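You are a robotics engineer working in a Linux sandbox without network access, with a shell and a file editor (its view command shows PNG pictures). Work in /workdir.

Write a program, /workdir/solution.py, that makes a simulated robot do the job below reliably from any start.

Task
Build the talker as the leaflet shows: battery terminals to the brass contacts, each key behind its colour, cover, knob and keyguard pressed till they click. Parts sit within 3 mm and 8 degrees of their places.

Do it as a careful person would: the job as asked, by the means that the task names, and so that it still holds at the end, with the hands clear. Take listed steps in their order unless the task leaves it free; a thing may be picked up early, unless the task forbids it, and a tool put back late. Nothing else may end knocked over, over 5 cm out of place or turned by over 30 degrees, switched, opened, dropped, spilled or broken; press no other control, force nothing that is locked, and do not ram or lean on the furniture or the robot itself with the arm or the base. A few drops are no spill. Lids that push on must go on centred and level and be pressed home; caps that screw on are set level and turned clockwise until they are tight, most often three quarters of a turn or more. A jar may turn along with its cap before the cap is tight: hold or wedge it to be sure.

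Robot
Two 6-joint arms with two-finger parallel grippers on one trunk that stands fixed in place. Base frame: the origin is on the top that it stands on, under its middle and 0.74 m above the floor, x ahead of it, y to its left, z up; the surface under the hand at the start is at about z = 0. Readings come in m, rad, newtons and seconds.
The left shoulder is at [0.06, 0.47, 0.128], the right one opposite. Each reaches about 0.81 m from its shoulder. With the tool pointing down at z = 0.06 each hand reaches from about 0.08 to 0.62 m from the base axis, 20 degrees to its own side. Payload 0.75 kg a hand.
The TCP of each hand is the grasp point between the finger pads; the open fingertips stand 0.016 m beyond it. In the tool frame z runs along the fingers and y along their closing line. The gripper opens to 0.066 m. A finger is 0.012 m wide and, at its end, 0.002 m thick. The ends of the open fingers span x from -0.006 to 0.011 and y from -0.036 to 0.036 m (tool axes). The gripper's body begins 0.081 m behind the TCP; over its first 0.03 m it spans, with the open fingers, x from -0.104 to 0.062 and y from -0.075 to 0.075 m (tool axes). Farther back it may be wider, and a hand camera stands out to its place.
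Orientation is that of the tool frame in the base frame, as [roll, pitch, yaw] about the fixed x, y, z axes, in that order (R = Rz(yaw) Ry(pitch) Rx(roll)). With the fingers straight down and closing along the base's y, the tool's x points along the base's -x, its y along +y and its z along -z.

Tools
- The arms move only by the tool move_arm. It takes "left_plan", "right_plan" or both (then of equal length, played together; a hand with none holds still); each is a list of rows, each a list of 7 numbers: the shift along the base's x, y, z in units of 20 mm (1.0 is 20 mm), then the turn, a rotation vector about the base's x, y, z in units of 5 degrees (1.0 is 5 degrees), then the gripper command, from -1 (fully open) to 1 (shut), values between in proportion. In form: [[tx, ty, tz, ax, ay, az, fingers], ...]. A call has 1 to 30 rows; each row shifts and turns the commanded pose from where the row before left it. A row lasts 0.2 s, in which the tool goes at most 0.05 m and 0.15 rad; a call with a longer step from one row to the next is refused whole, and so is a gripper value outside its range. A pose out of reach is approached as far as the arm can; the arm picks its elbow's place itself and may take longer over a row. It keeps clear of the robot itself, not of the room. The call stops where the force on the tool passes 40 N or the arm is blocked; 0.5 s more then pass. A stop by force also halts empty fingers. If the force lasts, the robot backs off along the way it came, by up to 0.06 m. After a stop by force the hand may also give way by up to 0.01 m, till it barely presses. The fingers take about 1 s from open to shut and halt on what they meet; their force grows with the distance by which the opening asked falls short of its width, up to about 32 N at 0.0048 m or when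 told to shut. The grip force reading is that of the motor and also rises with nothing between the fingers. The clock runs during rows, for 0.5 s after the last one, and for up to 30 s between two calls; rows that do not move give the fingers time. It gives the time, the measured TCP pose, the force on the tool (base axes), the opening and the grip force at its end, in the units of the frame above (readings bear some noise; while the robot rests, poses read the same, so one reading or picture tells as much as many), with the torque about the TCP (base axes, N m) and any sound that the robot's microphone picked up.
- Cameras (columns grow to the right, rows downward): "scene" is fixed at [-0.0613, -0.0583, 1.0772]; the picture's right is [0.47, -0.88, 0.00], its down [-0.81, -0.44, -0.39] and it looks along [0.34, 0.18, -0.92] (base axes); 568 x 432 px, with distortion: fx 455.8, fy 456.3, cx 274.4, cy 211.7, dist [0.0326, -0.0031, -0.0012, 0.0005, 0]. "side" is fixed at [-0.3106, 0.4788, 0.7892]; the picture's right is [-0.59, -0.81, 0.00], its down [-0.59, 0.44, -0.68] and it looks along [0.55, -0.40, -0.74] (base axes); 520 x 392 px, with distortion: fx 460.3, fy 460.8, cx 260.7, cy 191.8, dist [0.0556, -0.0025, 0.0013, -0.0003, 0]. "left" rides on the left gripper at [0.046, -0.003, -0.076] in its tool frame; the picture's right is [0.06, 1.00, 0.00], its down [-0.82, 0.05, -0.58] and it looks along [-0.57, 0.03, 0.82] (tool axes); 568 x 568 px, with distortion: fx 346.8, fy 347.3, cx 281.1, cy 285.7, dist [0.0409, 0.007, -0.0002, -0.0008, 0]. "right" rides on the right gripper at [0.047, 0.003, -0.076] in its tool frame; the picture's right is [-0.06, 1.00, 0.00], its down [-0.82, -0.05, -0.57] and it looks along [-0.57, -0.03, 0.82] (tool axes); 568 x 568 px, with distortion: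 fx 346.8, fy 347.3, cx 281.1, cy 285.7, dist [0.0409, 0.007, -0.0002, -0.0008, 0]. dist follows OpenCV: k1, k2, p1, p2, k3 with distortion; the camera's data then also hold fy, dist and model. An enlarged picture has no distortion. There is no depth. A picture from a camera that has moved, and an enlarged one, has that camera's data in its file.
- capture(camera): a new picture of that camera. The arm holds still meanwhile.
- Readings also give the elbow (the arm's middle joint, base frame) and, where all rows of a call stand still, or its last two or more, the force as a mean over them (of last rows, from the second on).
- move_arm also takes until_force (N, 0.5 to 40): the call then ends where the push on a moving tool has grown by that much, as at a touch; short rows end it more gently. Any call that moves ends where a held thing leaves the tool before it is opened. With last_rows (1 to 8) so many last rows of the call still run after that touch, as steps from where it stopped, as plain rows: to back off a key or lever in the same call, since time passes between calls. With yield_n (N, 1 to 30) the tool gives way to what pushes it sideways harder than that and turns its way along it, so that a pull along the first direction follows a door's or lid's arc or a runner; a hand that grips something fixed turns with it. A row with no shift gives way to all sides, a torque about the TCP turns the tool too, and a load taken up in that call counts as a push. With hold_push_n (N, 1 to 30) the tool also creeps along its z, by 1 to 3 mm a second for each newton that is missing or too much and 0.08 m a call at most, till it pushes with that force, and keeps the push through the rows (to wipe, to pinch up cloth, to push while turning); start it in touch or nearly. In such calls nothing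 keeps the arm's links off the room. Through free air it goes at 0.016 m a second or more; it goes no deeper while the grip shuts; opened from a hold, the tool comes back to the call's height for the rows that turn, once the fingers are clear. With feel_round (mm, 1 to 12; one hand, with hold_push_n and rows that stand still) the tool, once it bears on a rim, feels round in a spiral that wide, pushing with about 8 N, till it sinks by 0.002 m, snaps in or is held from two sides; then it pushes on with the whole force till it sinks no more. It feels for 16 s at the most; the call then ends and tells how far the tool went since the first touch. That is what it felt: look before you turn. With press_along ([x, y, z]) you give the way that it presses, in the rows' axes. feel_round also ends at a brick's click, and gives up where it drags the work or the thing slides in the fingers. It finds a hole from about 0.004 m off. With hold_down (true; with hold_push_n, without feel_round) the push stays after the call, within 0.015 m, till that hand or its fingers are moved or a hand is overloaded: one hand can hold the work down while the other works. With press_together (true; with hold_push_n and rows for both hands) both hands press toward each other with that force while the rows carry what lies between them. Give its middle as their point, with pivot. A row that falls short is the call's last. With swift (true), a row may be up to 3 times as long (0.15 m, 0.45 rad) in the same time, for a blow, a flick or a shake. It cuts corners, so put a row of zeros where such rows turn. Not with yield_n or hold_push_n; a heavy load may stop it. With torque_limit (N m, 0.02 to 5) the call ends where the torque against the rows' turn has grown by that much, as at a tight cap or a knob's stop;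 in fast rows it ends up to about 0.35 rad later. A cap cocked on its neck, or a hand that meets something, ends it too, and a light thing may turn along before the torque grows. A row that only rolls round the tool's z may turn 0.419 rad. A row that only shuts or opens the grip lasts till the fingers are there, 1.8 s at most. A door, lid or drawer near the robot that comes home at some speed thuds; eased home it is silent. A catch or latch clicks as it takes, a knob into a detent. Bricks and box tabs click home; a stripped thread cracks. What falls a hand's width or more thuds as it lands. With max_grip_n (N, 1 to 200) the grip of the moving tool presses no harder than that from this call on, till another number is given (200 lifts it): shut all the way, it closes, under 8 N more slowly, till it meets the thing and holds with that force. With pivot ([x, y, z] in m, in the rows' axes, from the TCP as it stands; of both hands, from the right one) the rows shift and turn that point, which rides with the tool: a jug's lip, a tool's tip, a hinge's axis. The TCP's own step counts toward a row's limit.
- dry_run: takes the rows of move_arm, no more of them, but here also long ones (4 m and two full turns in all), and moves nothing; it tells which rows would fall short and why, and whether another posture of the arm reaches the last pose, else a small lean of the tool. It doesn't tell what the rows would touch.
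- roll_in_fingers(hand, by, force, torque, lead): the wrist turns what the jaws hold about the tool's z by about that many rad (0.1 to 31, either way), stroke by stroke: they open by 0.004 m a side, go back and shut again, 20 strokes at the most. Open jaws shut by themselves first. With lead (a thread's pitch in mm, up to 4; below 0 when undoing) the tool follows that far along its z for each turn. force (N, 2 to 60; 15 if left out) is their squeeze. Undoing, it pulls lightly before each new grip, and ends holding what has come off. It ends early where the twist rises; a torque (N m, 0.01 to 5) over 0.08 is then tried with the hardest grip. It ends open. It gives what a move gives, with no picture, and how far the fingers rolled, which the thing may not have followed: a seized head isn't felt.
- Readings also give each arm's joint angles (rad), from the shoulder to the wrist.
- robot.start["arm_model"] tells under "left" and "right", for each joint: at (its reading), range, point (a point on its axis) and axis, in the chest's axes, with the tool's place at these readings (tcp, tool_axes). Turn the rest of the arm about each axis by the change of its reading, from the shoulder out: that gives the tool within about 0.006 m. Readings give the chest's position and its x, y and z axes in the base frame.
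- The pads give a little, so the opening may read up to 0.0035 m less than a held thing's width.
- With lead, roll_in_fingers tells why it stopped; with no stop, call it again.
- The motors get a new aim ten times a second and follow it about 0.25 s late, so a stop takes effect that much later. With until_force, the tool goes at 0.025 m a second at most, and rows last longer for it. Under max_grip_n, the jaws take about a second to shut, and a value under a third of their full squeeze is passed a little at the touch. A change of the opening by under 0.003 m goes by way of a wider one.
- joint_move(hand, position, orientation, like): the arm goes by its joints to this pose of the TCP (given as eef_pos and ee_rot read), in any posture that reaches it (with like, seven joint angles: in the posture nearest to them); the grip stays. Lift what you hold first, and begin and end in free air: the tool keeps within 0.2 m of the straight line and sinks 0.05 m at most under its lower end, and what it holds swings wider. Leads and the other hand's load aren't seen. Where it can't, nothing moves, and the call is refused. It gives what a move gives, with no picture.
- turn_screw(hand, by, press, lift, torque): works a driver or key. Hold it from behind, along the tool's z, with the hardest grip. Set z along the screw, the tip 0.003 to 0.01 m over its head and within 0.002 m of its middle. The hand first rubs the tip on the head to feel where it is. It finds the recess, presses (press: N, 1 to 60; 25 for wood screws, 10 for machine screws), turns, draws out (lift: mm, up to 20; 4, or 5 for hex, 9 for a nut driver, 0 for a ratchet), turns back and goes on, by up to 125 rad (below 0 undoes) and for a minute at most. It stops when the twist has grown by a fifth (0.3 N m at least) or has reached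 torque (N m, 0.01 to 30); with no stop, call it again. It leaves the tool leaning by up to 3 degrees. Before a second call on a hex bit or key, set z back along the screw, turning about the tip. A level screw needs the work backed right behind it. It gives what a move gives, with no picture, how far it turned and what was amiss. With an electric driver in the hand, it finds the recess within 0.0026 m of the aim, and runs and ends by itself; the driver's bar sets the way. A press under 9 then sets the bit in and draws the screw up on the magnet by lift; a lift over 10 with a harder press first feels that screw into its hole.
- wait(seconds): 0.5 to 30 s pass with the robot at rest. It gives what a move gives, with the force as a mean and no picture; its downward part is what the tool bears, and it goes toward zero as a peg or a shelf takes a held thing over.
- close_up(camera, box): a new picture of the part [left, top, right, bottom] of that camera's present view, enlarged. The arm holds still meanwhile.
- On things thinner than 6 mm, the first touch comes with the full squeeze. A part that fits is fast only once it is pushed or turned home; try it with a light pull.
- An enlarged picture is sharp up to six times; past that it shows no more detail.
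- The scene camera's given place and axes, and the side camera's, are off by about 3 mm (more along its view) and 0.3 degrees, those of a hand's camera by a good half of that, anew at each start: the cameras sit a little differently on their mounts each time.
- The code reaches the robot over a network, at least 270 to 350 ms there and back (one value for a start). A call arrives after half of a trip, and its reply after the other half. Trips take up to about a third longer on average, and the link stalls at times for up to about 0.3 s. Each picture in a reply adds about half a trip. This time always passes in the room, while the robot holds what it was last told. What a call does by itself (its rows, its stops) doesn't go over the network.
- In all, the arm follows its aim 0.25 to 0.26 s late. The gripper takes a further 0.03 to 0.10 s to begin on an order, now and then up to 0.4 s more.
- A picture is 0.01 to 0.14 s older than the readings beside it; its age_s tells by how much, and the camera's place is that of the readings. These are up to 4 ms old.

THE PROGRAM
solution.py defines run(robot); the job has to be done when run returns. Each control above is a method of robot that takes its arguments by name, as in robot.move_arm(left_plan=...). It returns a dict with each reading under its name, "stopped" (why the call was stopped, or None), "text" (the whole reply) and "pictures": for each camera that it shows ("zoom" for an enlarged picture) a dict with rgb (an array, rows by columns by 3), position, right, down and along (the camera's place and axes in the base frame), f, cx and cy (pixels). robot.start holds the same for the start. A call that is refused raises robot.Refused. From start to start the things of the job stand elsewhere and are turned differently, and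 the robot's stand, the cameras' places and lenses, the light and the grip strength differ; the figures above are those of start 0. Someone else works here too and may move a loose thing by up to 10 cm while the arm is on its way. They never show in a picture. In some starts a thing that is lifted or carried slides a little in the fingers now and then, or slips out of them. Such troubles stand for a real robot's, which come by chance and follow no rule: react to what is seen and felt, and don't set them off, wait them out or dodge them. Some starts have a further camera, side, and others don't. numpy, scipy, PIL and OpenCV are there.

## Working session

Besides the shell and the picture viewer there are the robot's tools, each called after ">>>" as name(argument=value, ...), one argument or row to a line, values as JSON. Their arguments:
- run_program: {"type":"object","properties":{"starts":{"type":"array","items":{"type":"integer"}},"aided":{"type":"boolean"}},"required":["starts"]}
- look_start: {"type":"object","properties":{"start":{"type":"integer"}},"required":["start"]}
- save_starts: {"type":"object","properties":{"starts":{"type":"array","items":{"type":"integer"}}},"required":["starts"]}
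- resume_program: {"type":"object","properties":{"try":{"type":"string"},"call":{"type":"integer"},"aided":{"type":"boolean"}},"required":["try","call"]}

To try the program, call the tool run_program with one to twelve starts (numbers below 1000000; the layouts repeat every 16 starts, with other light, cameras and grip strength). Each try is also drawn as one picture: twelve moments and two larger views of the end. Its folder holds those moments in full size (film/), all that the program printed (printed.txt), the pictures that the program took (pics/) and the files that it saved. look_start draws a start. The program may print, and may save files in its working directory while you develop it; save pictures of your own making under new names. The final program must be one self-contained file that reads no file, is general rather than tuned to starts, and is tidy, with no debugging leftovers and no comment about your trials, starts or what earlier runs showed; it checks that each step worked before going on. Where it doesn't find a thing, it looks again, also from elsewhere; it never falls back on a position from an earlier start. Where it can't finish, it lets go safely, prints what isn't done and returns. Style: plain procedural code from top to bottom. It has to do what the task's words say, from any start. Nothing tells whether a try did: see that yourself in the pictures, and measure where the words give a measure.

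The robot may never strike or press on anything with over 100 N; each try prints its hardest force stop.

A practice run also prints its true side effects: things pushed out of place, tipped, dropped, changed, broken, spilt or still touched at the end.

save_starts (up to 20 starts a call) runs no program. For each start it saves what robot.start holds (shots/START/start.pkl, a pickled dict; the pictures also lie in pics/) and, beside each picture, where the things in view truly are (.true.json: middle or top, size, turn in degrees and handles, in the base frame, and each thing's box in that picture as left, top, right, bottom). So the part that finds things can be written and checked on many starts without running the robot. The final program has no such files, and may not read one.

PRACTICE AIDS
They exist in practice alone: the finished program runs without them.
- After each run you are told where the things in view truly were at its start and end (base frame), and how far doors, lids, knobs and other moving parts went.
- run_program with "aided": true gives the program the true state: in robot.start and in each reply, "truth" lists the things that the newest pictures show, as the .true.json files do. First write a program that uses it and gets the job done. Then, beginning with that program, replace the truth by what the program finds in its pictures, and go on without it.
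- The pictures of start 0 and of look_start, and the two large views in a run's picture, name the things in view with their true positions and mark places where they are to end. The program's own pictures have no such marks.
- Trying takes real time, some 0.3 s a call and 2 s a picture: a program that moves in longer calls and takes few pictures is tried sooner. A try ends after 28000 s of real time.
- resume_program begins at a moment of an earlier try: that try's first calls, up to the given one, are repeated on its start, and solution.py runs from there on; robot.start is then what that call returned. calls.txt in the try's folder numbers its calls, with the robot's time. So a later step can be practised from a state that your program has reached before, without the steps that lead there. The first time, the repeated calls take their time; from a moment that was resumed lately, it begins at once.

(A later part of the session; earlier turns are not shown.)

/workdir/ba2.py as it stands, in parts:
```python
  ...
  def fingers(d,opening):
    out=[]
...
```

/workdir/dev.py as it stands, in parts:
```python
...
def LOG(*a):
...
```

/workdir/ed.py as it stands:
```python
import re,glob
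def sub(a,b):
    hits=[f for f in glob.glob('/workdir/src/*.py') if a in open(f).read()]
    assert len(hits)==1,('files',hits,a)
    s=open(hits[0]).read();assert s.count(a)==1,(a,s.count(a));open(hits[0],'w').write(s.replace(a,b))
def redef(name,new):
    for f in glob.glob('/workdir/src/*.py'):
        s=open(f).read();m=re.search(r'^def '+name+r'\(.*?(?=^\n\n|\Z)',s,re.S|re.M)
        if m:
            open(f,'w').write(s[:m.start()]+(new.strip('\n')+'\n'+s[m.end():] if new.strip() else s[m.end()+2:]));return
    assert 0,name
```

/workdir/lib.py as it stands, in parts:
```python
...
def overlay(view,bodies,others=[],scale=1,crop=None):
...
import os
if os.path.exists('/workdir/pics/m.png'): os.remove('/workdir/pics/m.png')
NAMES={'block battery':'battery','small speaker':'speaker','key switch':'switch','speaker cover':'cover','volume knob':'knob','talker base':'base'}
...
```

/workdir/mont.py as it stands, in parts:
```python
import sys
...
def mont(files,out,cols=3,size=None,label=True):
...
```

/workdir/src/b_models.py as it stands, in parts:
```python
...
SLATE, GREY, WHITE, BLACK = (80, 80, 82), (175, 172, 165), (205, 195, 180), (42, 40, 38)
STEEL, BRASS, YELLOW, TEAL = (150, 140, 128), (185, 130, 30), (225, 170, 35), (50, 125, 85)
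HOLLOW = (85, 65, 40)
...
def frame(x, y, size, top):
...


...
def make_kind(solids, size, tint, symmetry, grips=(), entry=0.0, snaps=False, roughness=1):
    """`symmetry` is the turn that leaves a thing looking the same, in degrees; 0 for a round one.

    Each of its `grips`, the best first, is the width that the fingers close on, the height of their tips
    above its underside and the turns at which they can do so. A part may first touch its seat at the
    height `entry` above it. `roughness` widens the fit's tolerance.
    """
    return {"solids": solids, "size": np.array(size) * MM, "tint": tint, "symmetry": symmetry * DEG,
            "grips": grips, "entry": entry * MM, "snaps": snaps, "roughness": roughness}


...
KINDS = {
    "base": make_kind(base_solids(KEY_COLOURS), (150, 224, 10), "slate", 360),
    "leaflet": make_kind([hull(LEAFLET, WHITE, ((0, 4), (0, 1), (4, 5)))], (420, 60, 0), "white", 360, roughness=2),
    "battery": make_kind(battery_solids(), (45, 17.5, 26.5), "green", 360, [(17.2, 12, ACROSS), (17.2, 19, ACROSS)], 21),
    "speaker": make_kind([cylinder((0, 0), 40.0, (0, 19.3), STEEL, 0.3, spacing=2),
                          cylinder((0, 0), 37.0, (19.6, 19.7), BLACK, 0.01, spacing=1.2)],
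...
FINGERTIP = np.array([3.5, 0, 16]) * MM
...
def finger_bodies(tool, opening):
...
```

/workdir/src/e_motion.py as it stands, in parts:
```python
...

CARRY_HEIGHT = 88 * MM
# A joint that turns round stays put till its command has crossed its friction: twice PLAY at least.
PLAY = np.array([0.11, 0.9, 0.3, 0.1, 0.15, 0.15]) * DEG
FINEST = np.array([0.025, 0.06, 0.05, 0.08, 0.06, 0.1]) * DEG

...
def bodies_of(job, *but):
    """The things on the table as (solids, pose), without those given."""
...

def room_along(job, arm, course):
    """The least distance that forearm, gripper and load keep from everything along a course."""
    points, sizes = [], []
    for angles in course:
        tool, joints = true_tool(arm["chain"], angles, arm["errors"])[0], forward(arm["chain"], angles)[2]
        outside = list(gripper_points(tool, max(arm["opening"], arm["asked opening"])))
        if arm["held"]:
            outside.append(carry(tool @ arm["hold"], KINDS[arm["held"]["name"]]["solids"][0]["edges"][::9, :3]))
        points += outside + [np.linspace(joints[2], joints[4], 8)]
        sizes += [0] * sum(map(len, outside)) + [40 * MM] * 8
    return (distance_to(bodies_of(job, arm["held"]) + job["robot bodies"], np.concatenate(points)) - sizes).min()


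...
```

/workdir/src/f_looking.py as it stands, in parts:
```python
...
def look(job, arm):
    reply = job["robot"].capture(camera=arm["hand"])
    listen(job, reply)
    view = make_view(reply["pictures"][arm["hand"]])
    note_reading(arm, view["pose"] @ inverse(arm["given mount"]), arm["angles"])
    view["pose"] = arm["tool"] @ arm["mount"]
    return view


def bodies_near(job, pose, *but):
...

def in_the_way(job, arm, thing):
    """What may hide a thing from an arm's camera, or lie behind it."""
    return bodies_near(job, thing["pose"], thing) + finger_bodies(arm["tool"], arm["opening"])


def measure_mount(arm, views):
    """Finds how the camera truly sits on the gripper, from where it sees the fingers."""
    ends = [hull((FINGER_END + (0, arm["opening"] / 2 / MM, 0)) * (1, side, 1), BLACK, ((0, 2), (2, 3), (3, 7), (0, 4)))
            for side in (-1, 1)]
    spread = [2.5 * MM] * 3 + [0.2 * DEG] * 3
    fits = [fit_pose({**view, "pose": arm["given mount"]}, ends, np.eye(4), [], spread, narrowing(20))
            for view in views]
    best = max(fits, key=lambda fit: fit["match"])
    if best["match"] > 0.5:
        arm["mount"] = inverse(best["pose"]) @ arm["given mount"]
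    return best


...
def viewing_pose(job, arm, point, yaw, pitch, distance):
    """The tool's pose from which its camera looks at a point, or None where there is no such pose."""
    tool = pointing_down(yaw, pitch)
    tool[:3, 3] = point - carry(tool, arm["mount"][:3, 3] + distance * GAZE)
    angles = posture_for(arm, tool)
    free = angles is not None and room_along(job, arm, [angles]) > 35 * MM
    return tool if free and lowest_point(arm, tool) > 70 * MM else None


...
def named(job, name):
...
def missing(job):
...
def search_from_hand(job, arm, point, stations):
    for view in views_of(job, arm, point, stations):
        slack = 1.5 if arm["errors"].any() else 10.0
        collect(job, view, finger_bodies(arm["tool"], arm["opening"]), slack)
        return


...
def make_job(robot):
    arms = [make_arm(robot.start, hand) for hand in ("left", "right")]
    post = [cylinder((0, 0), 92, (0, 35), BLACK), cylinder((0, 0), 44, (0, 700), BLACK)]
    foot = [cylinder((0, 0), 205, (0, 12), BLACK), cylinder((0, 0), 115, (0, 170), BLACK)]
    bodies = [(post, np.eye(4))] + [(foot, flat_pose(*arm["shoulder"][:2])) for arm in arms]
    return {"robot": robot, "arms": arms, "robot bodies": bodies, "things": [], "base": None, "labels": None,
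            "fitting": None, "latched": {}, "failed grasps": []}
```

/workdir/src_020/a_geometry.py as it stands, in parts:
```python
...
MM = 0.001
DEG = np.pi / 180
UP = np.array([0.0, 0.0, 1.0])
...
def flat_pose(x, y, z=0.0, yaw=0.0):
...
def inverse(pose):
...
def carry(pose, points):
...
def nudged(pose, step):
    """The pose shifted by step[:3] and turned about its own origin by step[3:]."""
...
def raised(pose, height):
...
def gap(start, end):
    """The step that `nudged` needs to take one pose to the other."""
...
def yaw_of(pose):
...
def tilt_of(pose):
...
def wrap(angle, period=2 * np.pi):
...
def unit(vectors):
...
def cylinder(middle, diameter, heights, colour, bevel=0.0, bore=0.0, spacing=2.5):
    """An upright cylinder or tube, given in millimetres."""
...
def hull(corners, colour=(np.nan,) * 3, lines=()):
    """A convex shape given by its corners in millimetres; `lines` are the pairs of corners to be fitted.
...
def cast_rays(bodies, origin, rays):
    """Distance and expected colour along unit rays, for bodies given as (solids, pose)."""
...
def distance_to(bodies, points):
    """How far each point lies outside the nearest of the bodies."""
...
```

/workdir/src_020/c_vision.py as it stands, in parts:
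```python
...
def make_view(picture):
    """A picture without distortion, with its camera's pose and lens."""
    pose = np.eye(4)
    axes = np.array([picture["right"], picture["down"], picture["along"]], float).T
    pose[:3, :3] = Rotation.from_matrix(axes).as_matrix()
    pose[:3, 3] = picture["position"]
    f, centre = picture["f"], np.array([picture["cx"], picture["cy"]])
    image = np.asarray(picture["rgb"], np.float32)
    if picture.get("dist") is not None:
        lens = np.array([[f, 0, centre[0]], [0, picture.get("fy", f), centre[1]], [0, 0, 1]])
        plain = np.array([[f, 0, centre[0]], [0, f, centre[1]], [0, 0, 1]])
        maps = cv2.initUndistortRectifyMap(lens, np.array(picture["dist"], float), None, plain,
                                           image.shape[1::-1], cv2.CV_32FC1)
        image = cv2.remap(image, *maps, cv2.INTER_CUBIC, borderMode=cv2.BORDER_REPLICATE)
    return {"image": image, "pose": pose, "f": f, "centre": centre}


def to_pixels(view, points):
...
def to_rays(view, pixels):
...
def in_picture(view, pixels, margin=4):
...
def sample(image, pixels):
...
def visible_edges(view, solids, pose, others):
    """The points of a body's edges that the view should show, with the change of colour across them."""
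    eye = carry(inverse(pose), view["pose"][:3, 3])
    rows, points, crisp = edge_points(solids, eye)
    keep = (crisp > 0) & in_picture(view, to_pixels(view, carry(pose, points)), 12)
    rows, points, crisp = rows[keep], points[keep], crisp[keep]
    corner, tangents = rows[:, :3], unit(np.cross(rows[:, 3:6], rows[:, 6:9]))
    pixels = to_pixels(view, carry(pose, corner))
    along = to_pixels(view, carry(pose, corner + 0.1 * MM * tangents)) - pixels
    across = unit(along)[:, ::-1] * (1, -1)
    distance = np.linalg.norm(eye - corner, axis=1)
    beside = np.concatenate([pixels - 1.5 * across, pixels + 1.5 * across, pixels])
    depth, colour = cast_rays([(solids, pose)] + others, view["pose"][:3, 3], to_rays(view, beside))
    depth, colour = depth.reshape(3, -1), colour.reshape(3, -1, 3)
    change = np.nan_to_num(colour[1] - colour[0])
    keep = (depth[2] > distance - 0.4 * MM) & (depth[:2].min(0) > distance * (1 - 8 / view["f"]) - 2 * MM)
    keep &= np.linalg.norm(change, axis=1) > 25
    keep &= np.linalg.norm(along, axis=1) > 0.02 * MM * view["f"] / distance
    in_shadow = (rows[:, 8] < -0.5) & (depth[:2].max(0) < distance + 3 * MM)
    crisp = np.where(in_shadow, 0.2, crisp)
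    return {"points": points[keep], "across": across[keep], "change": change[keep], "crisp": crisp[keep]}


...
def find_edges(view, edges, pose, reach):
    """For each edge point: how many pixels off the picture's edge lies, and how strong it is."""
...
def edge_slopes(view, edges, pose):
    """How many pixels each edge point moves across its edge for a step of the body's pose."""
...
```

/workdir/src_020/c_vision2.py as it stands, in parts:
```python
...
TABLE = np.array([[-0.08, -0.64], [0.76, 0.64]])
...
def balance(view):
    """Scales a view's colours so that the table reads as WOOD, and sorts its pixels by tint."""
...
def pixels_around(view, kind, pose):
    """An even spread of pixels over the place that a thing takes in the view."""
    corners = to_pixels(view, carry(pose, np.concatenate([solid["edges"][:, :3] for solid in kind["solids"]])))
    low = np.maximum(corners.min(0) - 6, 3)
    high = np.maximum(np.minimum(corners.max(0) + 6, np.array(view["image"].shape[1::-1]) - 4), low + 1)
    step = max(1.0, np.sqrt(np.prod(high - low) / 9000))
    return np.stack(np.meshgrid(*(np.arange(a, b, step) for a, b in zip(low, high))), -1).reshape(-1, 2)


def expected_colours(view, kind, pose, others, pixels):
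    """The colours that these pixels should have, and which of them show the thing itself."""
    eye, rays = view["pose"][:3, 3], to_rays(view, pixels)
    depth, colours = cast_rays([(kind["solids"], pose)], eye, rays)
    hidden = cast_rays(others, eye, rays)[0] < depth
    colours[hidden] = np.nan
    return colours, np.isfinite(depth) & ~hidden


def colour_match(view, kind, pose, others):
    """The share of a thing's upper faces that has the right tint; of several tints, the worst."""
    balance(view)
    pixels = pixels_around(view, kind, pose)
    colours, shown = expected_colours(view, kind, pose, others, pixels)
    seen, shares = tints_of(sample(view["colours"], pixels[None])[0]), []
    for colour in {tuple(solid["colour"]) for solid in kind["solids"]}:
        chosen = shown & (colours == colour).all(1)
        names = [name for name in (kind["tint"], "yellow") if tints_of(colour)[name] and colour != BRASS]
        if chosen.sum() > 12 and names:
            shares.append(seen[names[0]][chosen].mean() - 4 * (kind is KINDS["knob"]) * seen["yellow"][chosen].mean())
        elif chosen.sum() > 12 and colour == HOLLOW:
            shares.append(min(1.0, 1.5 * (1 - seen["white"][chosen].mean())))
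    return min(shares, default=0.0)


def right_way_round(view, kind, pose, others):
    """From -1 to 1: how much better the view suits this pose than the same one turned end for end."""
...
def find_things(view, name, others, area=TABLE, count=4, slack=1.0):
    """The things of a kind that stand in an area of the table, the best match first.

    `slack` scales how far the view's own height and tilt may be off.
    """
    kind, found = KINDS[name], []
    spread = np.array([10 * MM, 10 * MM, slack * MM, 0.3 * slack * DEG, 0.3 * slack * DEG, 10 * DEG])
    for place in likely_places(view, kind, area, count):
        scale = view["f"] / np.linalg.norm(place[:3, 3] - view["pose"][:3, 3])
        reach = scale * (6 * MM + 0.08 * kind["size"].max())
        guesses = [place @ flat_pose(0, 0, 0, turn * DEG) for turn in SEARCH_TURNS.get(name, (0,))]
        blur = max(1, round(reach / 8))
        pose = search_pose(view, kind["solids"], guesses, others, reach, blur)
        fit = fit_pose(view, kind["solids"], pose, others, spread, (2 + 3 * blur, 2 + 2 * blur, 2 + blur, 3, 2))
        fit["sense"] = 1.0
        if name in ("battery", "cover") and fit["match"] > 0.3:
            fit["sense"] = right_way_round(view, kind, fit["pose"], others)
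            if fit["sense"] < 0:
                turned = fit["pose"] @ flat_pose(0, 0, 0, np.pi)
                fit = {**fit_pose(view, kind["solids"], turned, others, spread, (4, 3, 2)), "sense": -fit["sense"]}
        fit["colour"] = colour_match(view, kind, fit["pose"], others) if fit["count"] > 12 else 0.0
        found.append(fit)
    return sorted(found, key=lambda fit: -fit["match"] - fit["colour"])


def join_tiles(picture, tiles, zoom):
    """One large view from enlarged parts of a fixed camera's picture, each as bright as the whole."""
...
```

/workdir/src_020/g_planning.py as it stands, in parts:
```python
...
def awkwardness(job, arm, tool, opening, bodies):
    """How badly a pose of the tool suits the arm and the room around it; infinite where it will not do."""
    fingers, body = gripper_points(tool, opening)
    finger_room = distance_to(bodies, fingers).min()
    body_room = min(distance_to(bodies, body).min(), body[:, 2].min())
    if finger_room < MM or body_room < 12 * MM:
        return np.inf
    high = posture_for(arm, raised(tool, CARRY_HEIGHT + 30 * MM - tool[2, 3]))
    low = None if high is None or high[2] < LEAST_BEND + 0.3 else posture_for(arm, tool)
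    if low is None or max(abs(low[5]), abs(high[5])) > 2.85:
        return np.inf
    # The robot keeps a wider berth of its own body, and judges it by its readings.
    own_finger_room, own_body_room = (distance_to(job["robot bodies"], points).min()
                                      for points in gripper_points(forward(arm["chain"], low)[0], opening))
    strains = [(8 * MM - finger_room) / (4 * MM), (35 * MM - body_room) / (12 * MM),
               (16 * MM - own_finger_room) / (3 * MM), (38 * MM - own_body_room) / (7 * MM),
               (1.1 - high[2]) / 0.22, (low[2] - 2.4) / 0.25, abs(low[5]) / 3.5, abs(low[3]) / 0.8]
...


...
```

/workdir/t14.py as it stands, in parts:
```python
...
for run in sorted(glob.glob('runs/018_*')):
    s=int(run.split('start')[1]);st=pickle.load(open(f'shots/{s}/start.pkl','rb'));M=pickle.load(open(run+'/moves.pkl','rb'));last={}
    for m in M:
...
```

View /workdir/runs/024_start2011/film.png

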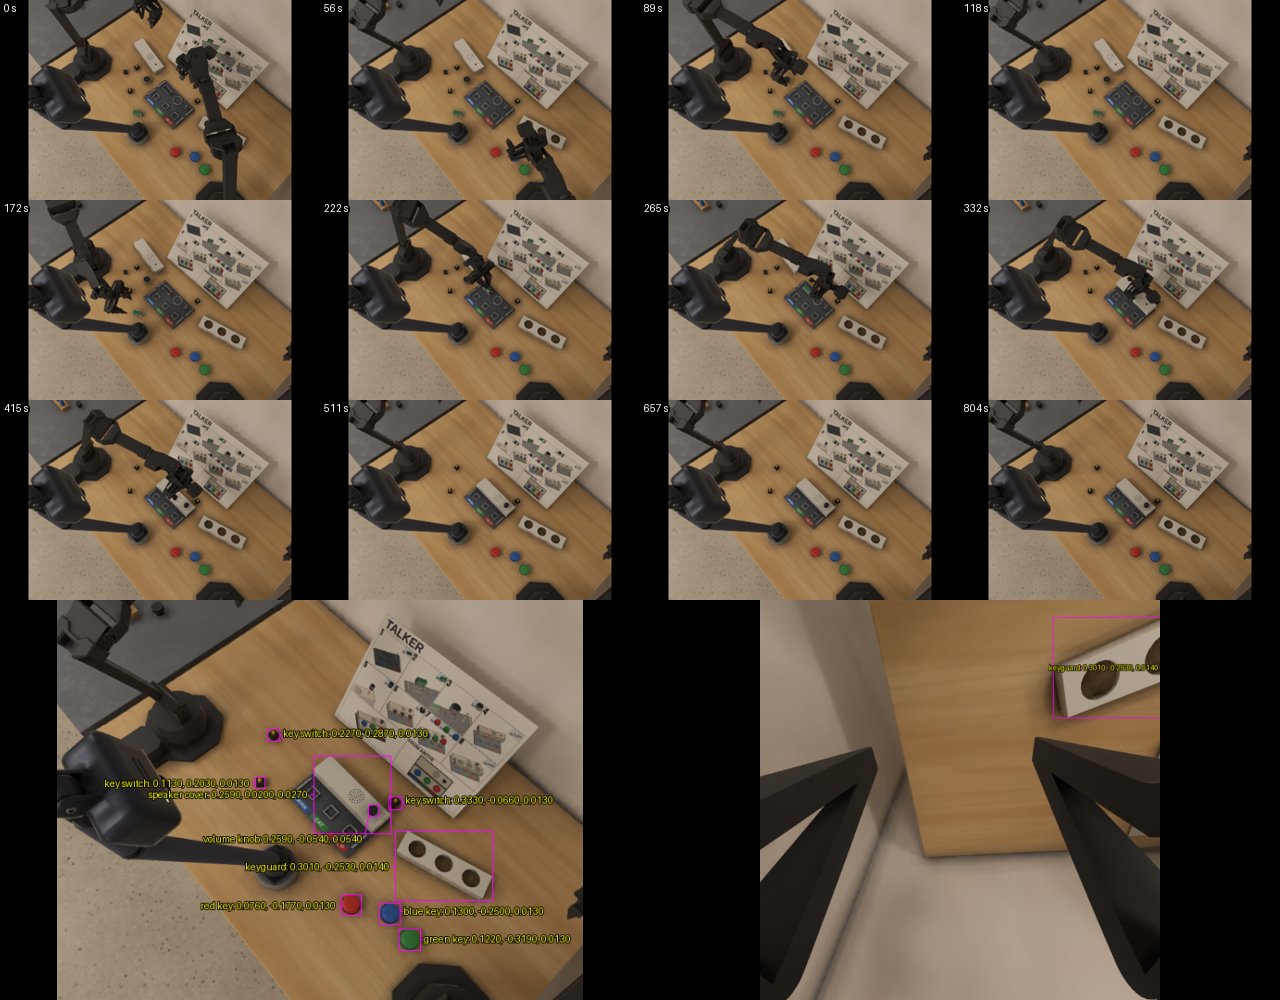

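```bash
cd /workdir && cat > t21.py <<'E'
from lib import *
ims=[];P=[]
for s in range(16):
    st=pickle.load(open(f'shots/{s}/start.pkl','rb'));v=make_view(st['pictures']['scene'])
    xs=np.arange(0.85,-0.25,-0.005);ys=np.arange(0.9,-0.9,-0.005)
    g=np.stack([*np.meshgrid(xs,ys,indexing='ij'),np.zeros((len(xs),len(ys)))],-1);px=to_pixels(v,g)
    im=np.ascontiguousarray((sample(v['image'],px)*in_picture(v,px,0)[...,None]).clip(0,255).astype(np.uint8))
    q=lambda x,y:(int((0.9-y)/.005),int((0.85-x)/.005))
    cv2.rectangle(im,q(*TABLE[0]),q(*TABLE[1]),(0,255,255));cv2.putText(im,str(s),(3,14),0,.5,(255,255,0))
    ims.append(im)
Image.fromarray(np.concatenate([np.concatenate(ims[i:i+4],1) for i in range(0,16,4)])).save('pics/m.png')
E
python3 t21.py
```

```text
(no output)
```

View /workdir/pics/m.png

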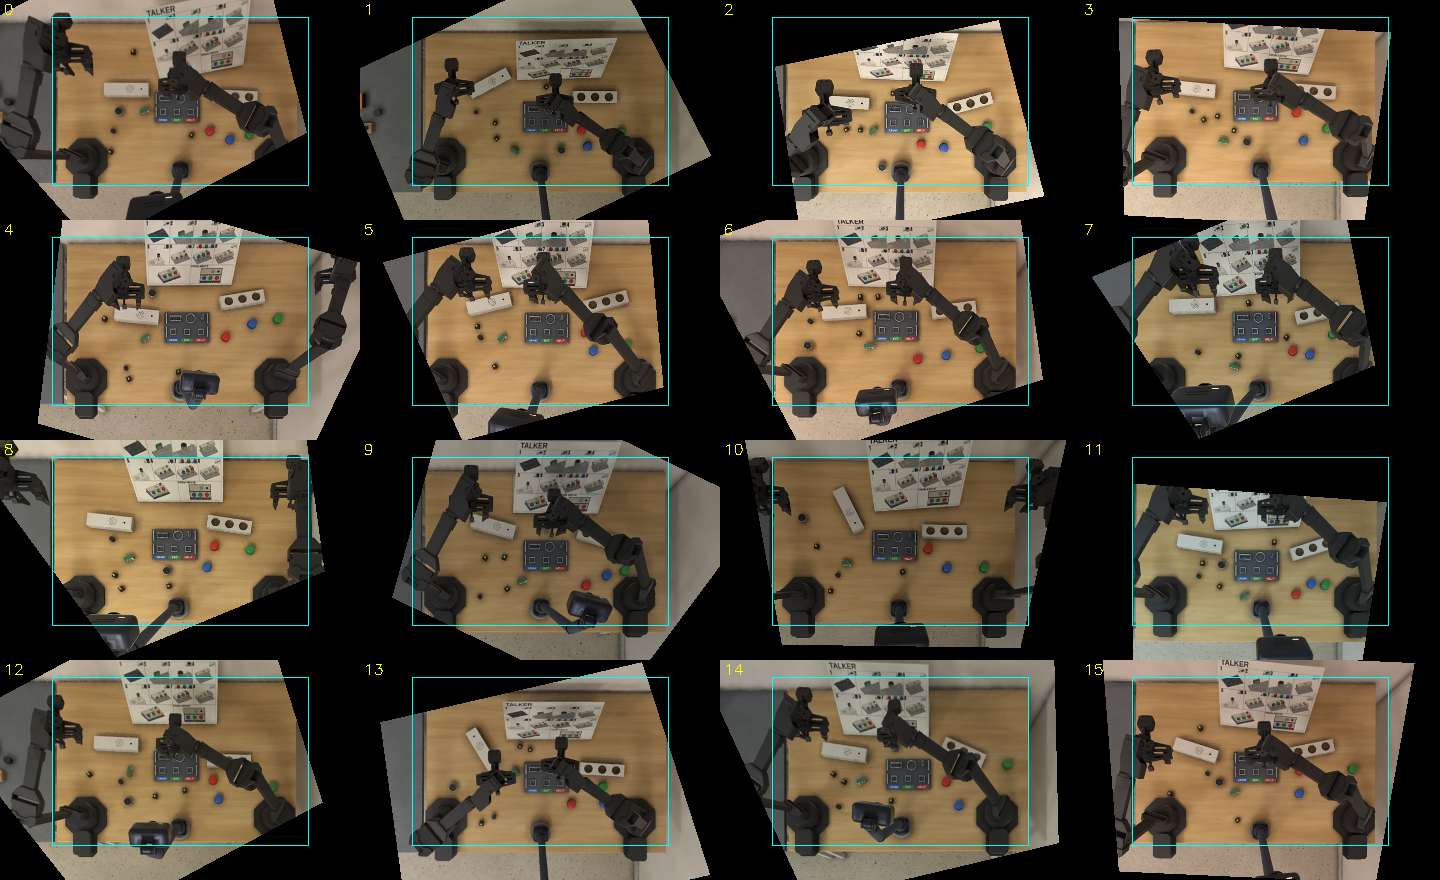

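```bash
cd /workdir && ls runs/024_start2011/pics | grep png | tr '\n' ' ' | cut -c1-900; echo; ls runs/024_start1111/pics | grep png | tail -24 | tr '\n' ' '; cat runs/024_start2011/pics/003_zoom.json | tr -d ' \n' | cut -c1-400
```

```text
000_left.png 000_right.png 000_scene.png 000_side.png 002_left.png 006_right.png 007_zoom.png 008_zoom.png 009_zoom.png 010_zoom.png 011_zoom.png 012_zoom.png 014_zoom.png 015_zoom.png 016_zoom.png 019_right.png 021_right.png 025_right.png 029_right.png 035_left.png 037_left.png 041_left.png 045_left.png 049_zoom.png 050_zoom.png 051_zoom.png 052_zoom.png 053_zoom.png 054_zoom.png 055_zoom.png 056_zoom.png 057_zoom.png 059_zoom.png 061_zoom.png 062_zoom.png 063_zoom.png 064_zoom.png 065_zoom.png 066_zoom.png 067_zoom.png 068_zoom.png 072_left.png 075_left.png 077_left.png 086_left.png 091_left.png 095_left.png 107_left.png 109_left.png 113_left.png 117_left.png 119_left.png 123_left.png 131_left.png 133_left.png 136_left.png 138_left.png 141_left.png 147_left.png 149_left.png 153_left.png 162_left.png 164_left.png 167_left.png 173_left.png 176_left.png 178_left.png 192_left.png 196_right

359_right.png 364_right.png 370_left.png 372_zoom.png 373_zoom.png 374_zoom.png 375_zoom.png 376_zoom.png 377_zoom.png 378_zoom.png 379_zoom.png 380_zoom.png 381_zoom.png 382_zoom.png 383_zoom.png 384_zoom.png 385_zoom.png 386_zoom.png 387_zoom.png 388_zoom.png 389_zoom.png 392_left.png 394_left.png 396_left.png cat: runs/024_start2011/pics/003_zoom.json: No such file or directory
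```

```bash
cd /workdir && cat >> lib.py <<'E'
def loadpic(f):
    d=json.load(open(f[:-4]+'.json'));d['rgb']=np.array(Image.open(f).convert('RGB'));return d
def fixed(run,cam,first):
    Z=[f for f in sorted(glob.glob(f'runs/{run}/pics/*_zoom.png')) if int(os.path.basename(f)[:3])>=first][:9]
    return join_tiles(loadpic(f'runs/{run}/pics/000_{cam}.png'),[loadpic(f) for f in Z],3)
E
cat > t22.py <<'E'
from lib import *
ims=[]
for cam,first in(('scene',49),('side',59)):
    v=fixed('024_start2011',cam,first)
    for f in find_things(v,'switch',[],TABLE,9)[:5]: print(cam,f['pose'][:2,3]*1000,round(f['match'],2),round(f['colour'],2),f['count'])
    for p in((0.0508,-0.0826),(0.113,0.203)):
        c=to_pixels(v,np.array([*p,0.01]));ims.append(overlay(v,[(KINDS['switch']['solids'],flat_pose(*p))],[],2,[*(c-75),*(c+75)]))
ims.append(loadpic('runs/024_start2011/pics/000_side.png')['rgb'])
for n in('370','392','396'): ims.append(loadpic(f'runs/024_start1111/pics/{n}_left.png')['rgb'])
mont.mont(ims,'pics/m.png',4,340)
E
python3 t22.py
```

```text
scene [112.59 200.43] 0.99 0.72 140
scene [332.7  -67.63] 0.99 0.72 148
scene [226.87 284.71] 0.99 0.68 149
scene [552.09 625.97] 0.56 0.78 23
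scene [655.03  18.74] 0.49 0.0 58
side [114.04 199.82] 0.95 0.64 142
side [228.67 284.76] 0.94 0.62 129
side [335.57 -69.81] 0.98 0.54 137
side [720.35 480.35] 0.49 0.0 62
side [165.64 301.68] 0.46 0.0 54
```

View /workdir/pics/m.png

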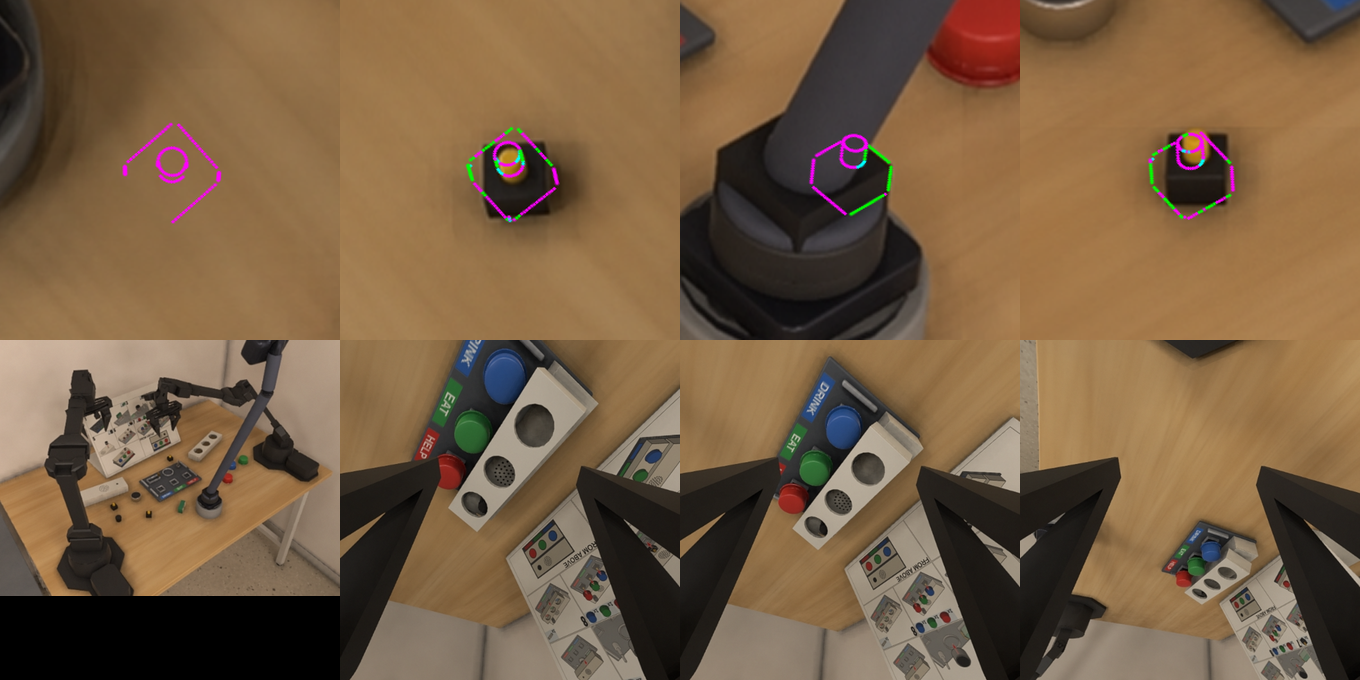

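```bash
cd /workdir && cp -r src src_024 && python3 - <<'E'
from ed import *
# --- fits over several views
redef('fit_pose','''
def measure_edges(views, solids, pose, others, reach):
    """A body's edge points in all the views, each with what `find_edges` and `edge_slopes` tell of it; or None."""
    parts = []
    for view in views:
        edges = visible_edges(view, solids, pose, others)
        if len(edges["points"]) >= 8:
            edges["offsets"], edges["strength"] = find_edges(view, edges, pose, reach)
            parts.append({**edges, "slopes": edge_slopes(view, edges, pose)})
    return {key: np.concatenate([part[key] for part in parts]) for key in parts[0]} if parts else None


def fit_pose(views, solids, pose, others, spread, reaches, expected=None):
    """Moves a body onto its edges in the views. `spread` tells how far it may lie from `expected`.

    Gives the pose, the share of edge points that match, their number and the pose's uncertainty.
    """
    expected = pose if expected is None else expected
    spread = np.asarray(spread, float)
    stiffness = np.diag(spread ** -2) if spread.ndim == 1 else np.linalg.inv(spread)
    for reach in reaches:
        edges = measure_edges(views, solids, pose, others, reach)
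        if edges is None:
            return {"pose": pose, "match": 0.0, "count": 0, "variance": np.linalg.inv(stiffness)}
        offsets, strength, slopes = edges["offsets"], edges["strength"], edges["slopes"]
        trust = np.clip(strength / 12, 0, 1) ** 2 * edges["crisp"]
        step, pull = np.zeros(6), stiffness @ gap(pose, expected)
        for width in np.geomspace(reach, max(0.2 * reach, 0.3 * reaches[-1]), 6):
            weights = trust / (1 + ((offsets - slopes @ step) / width) ** 2) ** 2
            normal = slopes.T @ (slopes * weights[:, None]) + stiffness
            step = np.linalg.solve(normal, slopes.T @ (weights * offsets) + pull)
        pose = nudged(pose, step)
    matched = (np.abs(offsets - slopes @ step) < 0.6 * reaches[-1]) & (strength > 3)
    plain = edges["crisp"] * np.minimum(np.linalg.norm(edges["change"], axis=1) / 100, 1) ** 2
    return {"pose": pose, "match": plain @ matched / plain.sum(), "count": int(matched.sum()),
            "variance": np.linalg.inv(normal)}
''')
for f in glob.glob('src/*.py'):
    s=open(f).read();s=s.replace('fit_pose(view, ','fit_pose([view], ');open(f,'w').write(s)
sub('fit_pose({**view, "pose": arm["given mount"]}, ends','fit_pose([{**view, "pose": arm["given mount"], "fingers": []}], ends')
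# --- a view knows the fingers that it shows
sub('''    return {"image": image, "pose": pose, "f": f, "centre": centre}
''','''    return {"image": image, "pose": pose, "f": f, "centre": centre, "fingers": []}


def fingers_in(view):
    """The fingers that hide a part of a hand's view; the view keeps them in its camera's frame."""
    return [(solids, view["pose"] @ pose) for solids, pose in view["fingers"]]
''')
sub('''    depth, colour = cast_rays([(solids, pose)] + others, view["pose"][:3, 3], to_rays(view, beside))''','''    bodies = [(solids, pose)] + others + fingers_in(view)
    depth, colour = cast_rays(bodies, view["pose"][:3, 3], to_rays(view, beside))''')
sub('cast_rays(others, eye, rays)[0] < depth','cast_rays(others + fingers_in(view), eye, rays)[0] < depth')
sub('''    view["pose"] = arm["tool"] @ arm["mount"]
    return view
''','''    view.update(pose=arm["tool"] @ arm["mount"], fingers=finger_bodies(inverse(arm["mount"]), arm["opening"]))
    return view
''')
redef('in_the_way','''
def in_the_way(job, thing):
    """What may hide a thing from a camera, or lie behind it."""
    return bodies_near(job, thing["pose"], thing)
''')
for f in glob.glob('src/*.py'):
    s=open(f).read();s=s.replace('in_the_way(job, arm, ','in_the_way(job, ');open(f,'w').write(s)
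# --- false detections
sub('''            shares.append(min(1.0, 1.5 * (1 - seen["white"][chosen].mean())))
''','''            shares.append(min(1.0, 1.5 * (1 - seen["white"][chosen].mean())))
        elif colour == YELLOW:
            shares.append(0.0)
''')
redef('collect','''
def table_area(job):
    """The corners of the table's top, which lies around the base."""
    bases = named(job, "base")
    return np.clip(bases[0]["pose"][:2, 3] + [[-0.4, -0.6], [0.4, 0.6]], *TABLE) if bases else TABLE


def is_vacant(job, name, place):
    """Tells whether a close look has shown that no such thing is at a place where one seemed to be."""
    return any(name == other and np.linalg.norm(place - point) < 15 * MM for other, point in job["vacant"])


def collect(job, view, around=None, slack=1.0):
    """Adds the missing things that a view shows standing on the table, or on its part around a point."""
    for name in missing(job):
        area = table_area(job)
        if name == "leaflet" and named(job, "base"):
            area = named(job, "base")[0]["pose"][:2, 3] + np.array([[0.05, -0.25], [0.38, 0.25]])
        elif around is not None:
            area = np.clip([around[:2] - 0.22, around[:2] + 0.22], *area)
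        count = 9 if KINDS[name]["tint"] == "black" else 4
        for fit in find_things(view, name, bodies_of(job) + job["robot bodies"], area, count, slack):
            pose = flat_pose(*fit["pose"][:2, 3], 0, yaw_of(fit["pose"]))
            free = distance_to(bodies_of(job) + job["robot bodies"], pose[None, :3, 3] + 4 * MM * UP)[0] > 6 * MM
            likely = fit["match"] > 0.6 and fit["colour"] > 0.45 and fit["match"] + fit["colour"] > 1.38
            if free and likely and name in missing(job) and not is_vacant(job, name, pose[:3, 3]):
                job["things"].append({"name": name, "pose": pose, "fitted": False})
''')
sub('''        slack = 1.5 if arm["errors"].any() else 10.0
        collect(job, view, finger_bodies(arm["tool"], arm["opening"]), slack)
''','''        collect(job, view, point, 1.5 if arm["errors"].any() else 10.0)
''')
sub('''        fit["sense"] = 1.0
        if name in ("battery", "cover") and fit["match"] > 0.3:
            fit["sense"] = right_way_round(view, kind, fit["pose"], others)
            if fit["sense"] < 0:
                turned = fit["pose"] @ flat_pose(0, 0, 0, np.pi)
                fit = {**fit_pose([view], kind["solids"], turned, others, spread, (4, 3, 2)), "sense": -fit["sense"]}
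''','''        if name in ("battery", "cover") and fit["match"] > 0.3 and right_way_round(view, kind, fit["pose"], others) < 0:
            fit = fit_pose([view], kind["solids"], fit["pose"] @ flat_pose(0, 0, 0, np.pi), others, spread, (4, 3, 2))
''')
# --- walls and the post
sub('cylinder((0, 0), 44, (0, 700), BLACK)]','cylinder((0, 0), 44, (0, 150), BLACK)]')
sub('''"fitting": None, "latched": {}, "failed grasps": []}''','''"fitting": None, "latched": {}, "failed grasps": [], "vacant": []}''')
sub('''def room_along(job, arm, course):''','''def surroundings(job):
    """What the arms must keep clear of besides the things: the robot itself, and walls right of and behind the table."""
    (_, right), (back, _) = table_area(job) / MM
    return job["robot bodies"] + [([CAMERA_POST], np.eye(4)), ([WALL], flat_pose(0, (right - 85) * MM, 0, -np.pi / 2)),
                                  ([WALL], flat_pose((back + 20) * MM, 0))]


def room_along(job, arm, course):''')
sub('distance_to(bodies_of(job, arm["held"]) + job["robot bodies"], np.concatenate','distance_to(bodies_of(job, arm["held"]) + surroundings(job), np.concatenate')
sub('(distance_to(job["robot bodies"], points).min()','(distance_to(surroundings(job), points).min()')
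sub('''CARRY_HEIGHT = 88 * MM
''','''CARRY_HEIGHT = 88 * MM
CAMERA_POST = cylinder((0, 0), 44, (0, 700), BLACK)
WALL = hull(list(itertools.product((0, 500), (-1000, 1000), (0, 1000))))
''')
redef('lowest_point','''
def underside(name, pose):
    return carry(pose, KINDS[name]["corners"])[:, 2].min()


def lowest_point(arm, tool):
    load = underside(arm["held"]["name"], tool @ arm["hold"]) if arm["held"] else np.inf
    return min(carry(tool, FINGERTIP)[2], load)
''')
sub('''    return {"solids": solids, "size": np.array(size) * MM, "tint": tint, "symmetry": symmetry * DEG,
''','''    return {"solids": solids, "size": np.array(size) * MM, "tint": tint, "symmetry": symmetry * DEG,
            "corners": np.concatenate([solid["edges"][:, :3] for solid in solids]),
''')
sub('carry(pose, np.concatenate([solid["edges"][:, :3] for solid in kind["solids"]])))','carry(pose, kind["corners"]))')
sub('if finger_room < MM or body_room < 12 * MM:','if min(finger_room, fingers[:, 2].min()) < MM or body_room < 12 * MM:')
open('src/c_vision3.py','w').write('''# ---------------------------------------------------------------- finding a part that lies any way up

def unlikeness(seen, expected):
    """From 0 to 1: how unlike colours are, with allowance for shade."""
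    ratios = np.log((np.maximum(seen, 0) + 12) / (np.asarray(expected) + 12))
    light = ratios.mean(-1, keepdims=True)
    return np.minimum((light[..., 0] / 0.55) ** 2 + ((ratios - light) ** 2).sum(-1) / 0.3 ** 2, 1)


def evidence_in(view, kind, others, step=3):
    """On a coarse grid of pixels: how much better each of a part's solids explains the view than what is known to be there."""
    balance(view)
    pixels = np.stack(np.meshgrid(*(np.arange(0, size, step) for size in view["image"].shape[1::-1])), -1)
    seen = sample(view["colours"], pixels)
    depth, known = cast_rays(others + fingers_in(view), view["pose"][:3, 3], to_rays(view, pixels.reshape(-1, 2)))
    surprise = cv2.erode(np.nan_to_num(unlikeness(seen, known.reshape(seen.shape))), np.ones((2, 2)))
    gains = [surprise - unlikeness(seen, 0.85 * solid["colour"]) for solid in kind["solids"]]
    # Steel mirrors its surroundings and a hole shows them, so neither tells against a part.
    gains = [np.maximum(gain, 0) if tuple(solid["colour"]) in (STEEL, HOLLOW) else gain
             for solid, gain in zip(kind["solids"], gains)]
    return {"view": view, "step": step, "depth": depth.reshape(surprise.shape), "gains": np.array(gains)}


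def skin_of(kind, dice, count=240):
    """Points spread over a part's surface, with their normals and the number of the solid that each lies on."""
    body = [(kind["solids"], np.eye(4))]
    points = dice.uniform(kind["corners"].min(0) - MM, kind["corners"].max(0) + MM, (200 * count, 3))
    points = points[np.abs(distance_to(body, points) - 0.2 * MM) < 0.15 * MM][:count]
    normals = unit(np.stack([distance_to(body, points + step) - distance_to(body, points) for step in np.eye(3) * 1e-6], 1))
    return points, normals, np.argmin([distance_to([([solid], np.eye(4))], points) for solid in kind["solids"]], 0)


def colour_scores(evidence, skin, poses):
    """For many poses of a part at once: the mean evidence over the surface that the views would show of it."""
    points, normals, solids = skin
    turns = poses[:, :3, :3].transpose(0, 2, 1)
    places, normals, scores = points @ turns + poses[:, None, :3, 3], normals @ turns, 0.0
    for seen in evidence:
        rays = places - seen["view"]["pose"][:3, 3]
        distance = np.linalg.norm(rays, axis=-1)
        cells = np.clip(to_pixels(seen["view"], places) / seen["step"] + 0.5, 0, np.array(seen["depth"].shape[::-1]) - 1)
        columns, rows = np.moveaxis(cells.astype(int), -1, 0)
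        shown = np.maximum(-(rays * normals).sum(-1) / distance, 0) * (distance < seen["depth"][rows, columns] + 2 * MM)
        scores = scores + 4 * (shown * seen["gains"][solids, rows, columns]).mean(1) / len(evidence)
    return scores - (places[..., 2] < -2 * MM).mean(1)


def jostled(poses, middle, shifts, turns):
    """Poses turned about a point of their own and shifted, each in its own way."""
    moved = poses.copy()
    moved[:, :3, :3] = Rotation.from_rotvec(turns).as_matrix() @ poses[:, :3, :3]
    moved[:, :3, 3] += shifts + (poses - moved)[:, :3, :3] @ middle
    return moved


def likely_poses(evidence, kind, skin, last, dice, count=60, brood=25):
    """Tries poses all around the last known one, and improves the best of them by ever smaller chance steps."""
    middle, tumbling = kind["size"] * UP / 2, 0.15 if kind["size"].max() > 0.1 else 2.0
    poses = jostled(np.tile(raised(last, -last[2, 3]), (12000, 1, 1)), middle,
                    np.c_[dice.normal(0, 45 * MM, (12000, 2)), dice.uniform(0, 55 * MM, 12000)],
                    dice.normal(0, tumbling, (12000, 3)))
    scores = np.concatenate([colour_scores(evidence, skin, some) for some in np.split(poses, 8)])
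    poses = poses[np.argsort(-scores)[:count]]
    for size in np.geomspace(1, 0.08, 24):
        sizes = size * np.tile(np.linspace(0, 1, brood), count)[:, None]
        steps = dice.normal(0, 1, (2, count * brood, 3)) * sizes
        poses = jostled(np.repeat(poses, brood, 0), middle, 8 * MM * steps[0], min(2 * tumbling, 0.8) * steps[1])
        scores = colour_scores(evidence, skin, poses).reshape(count, brood)
        poses = poses.reshape(count, brood, 4, 4)[np.arange(count), scores.argmax(1)]
    return poses[np.argsort(-scores.max(1))]


def look_alike(kind, first, second):
    between = inverse(first) @ second
    turn = abs(wrap(yaw_of(between), kind["symmetry"] or DEG))
    return np.linalg.norm(between[:3, 3]) < 8 * MM and max(tilt_of(between), turn) < 20 * DEG


def find_fallen(views, kind, others, last):
    """The pose of a part that lies any way up near its last known one, from several views of the place; or None."""
    dice = np.random.default_rng(0)
    evidence, skin = [evidence_in(view, kind, others) for view in views], skin_of(kind, dice)
    guesses, fits = [], []
    for pose in likely_poses(evidence, kind, skin, last, dice):
        if len(guesses) < 12 and not any(look_alike(kind, pose, other) for other in guesses):
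            guesses.append(pose)
            fit = fit_pose(views, kind["solids"], pose, others, [5 * MM] * 3 + [15 * DEG] * 3, (12, 8, 8, 5, 5, 3, 2))
            fits.append({**fit, "colour": colour_scores(evidence, skin, fit["pose"][None])[0]})
    best = max(fits, key=lambda fit: fit["match"] + fit["colour"] + 0.03 * fit["pose"][2, 2])
    LOG('FALLEN', [(round(f["match"], 2), round(f["colour"], 2), round(tilt_of(f["pose"]) / DEG)) for f in sorted(fits, key=lambda fit: -fit["match"] - fit["colour"])[:3]], best["pose"][:3, 3] * 1000)
    return best["pose"] if best["match"] > 0.5 and best["colour"] > 0.12 else None


''')
E
tail -c 200 src/c_vision2.py | cat -A | tail -4
```

```text
        image[shown] = laid[shown] * np.median((image[shown] + 1) / (laid[shown] + 1), 0)$
    return view$
$
$
```

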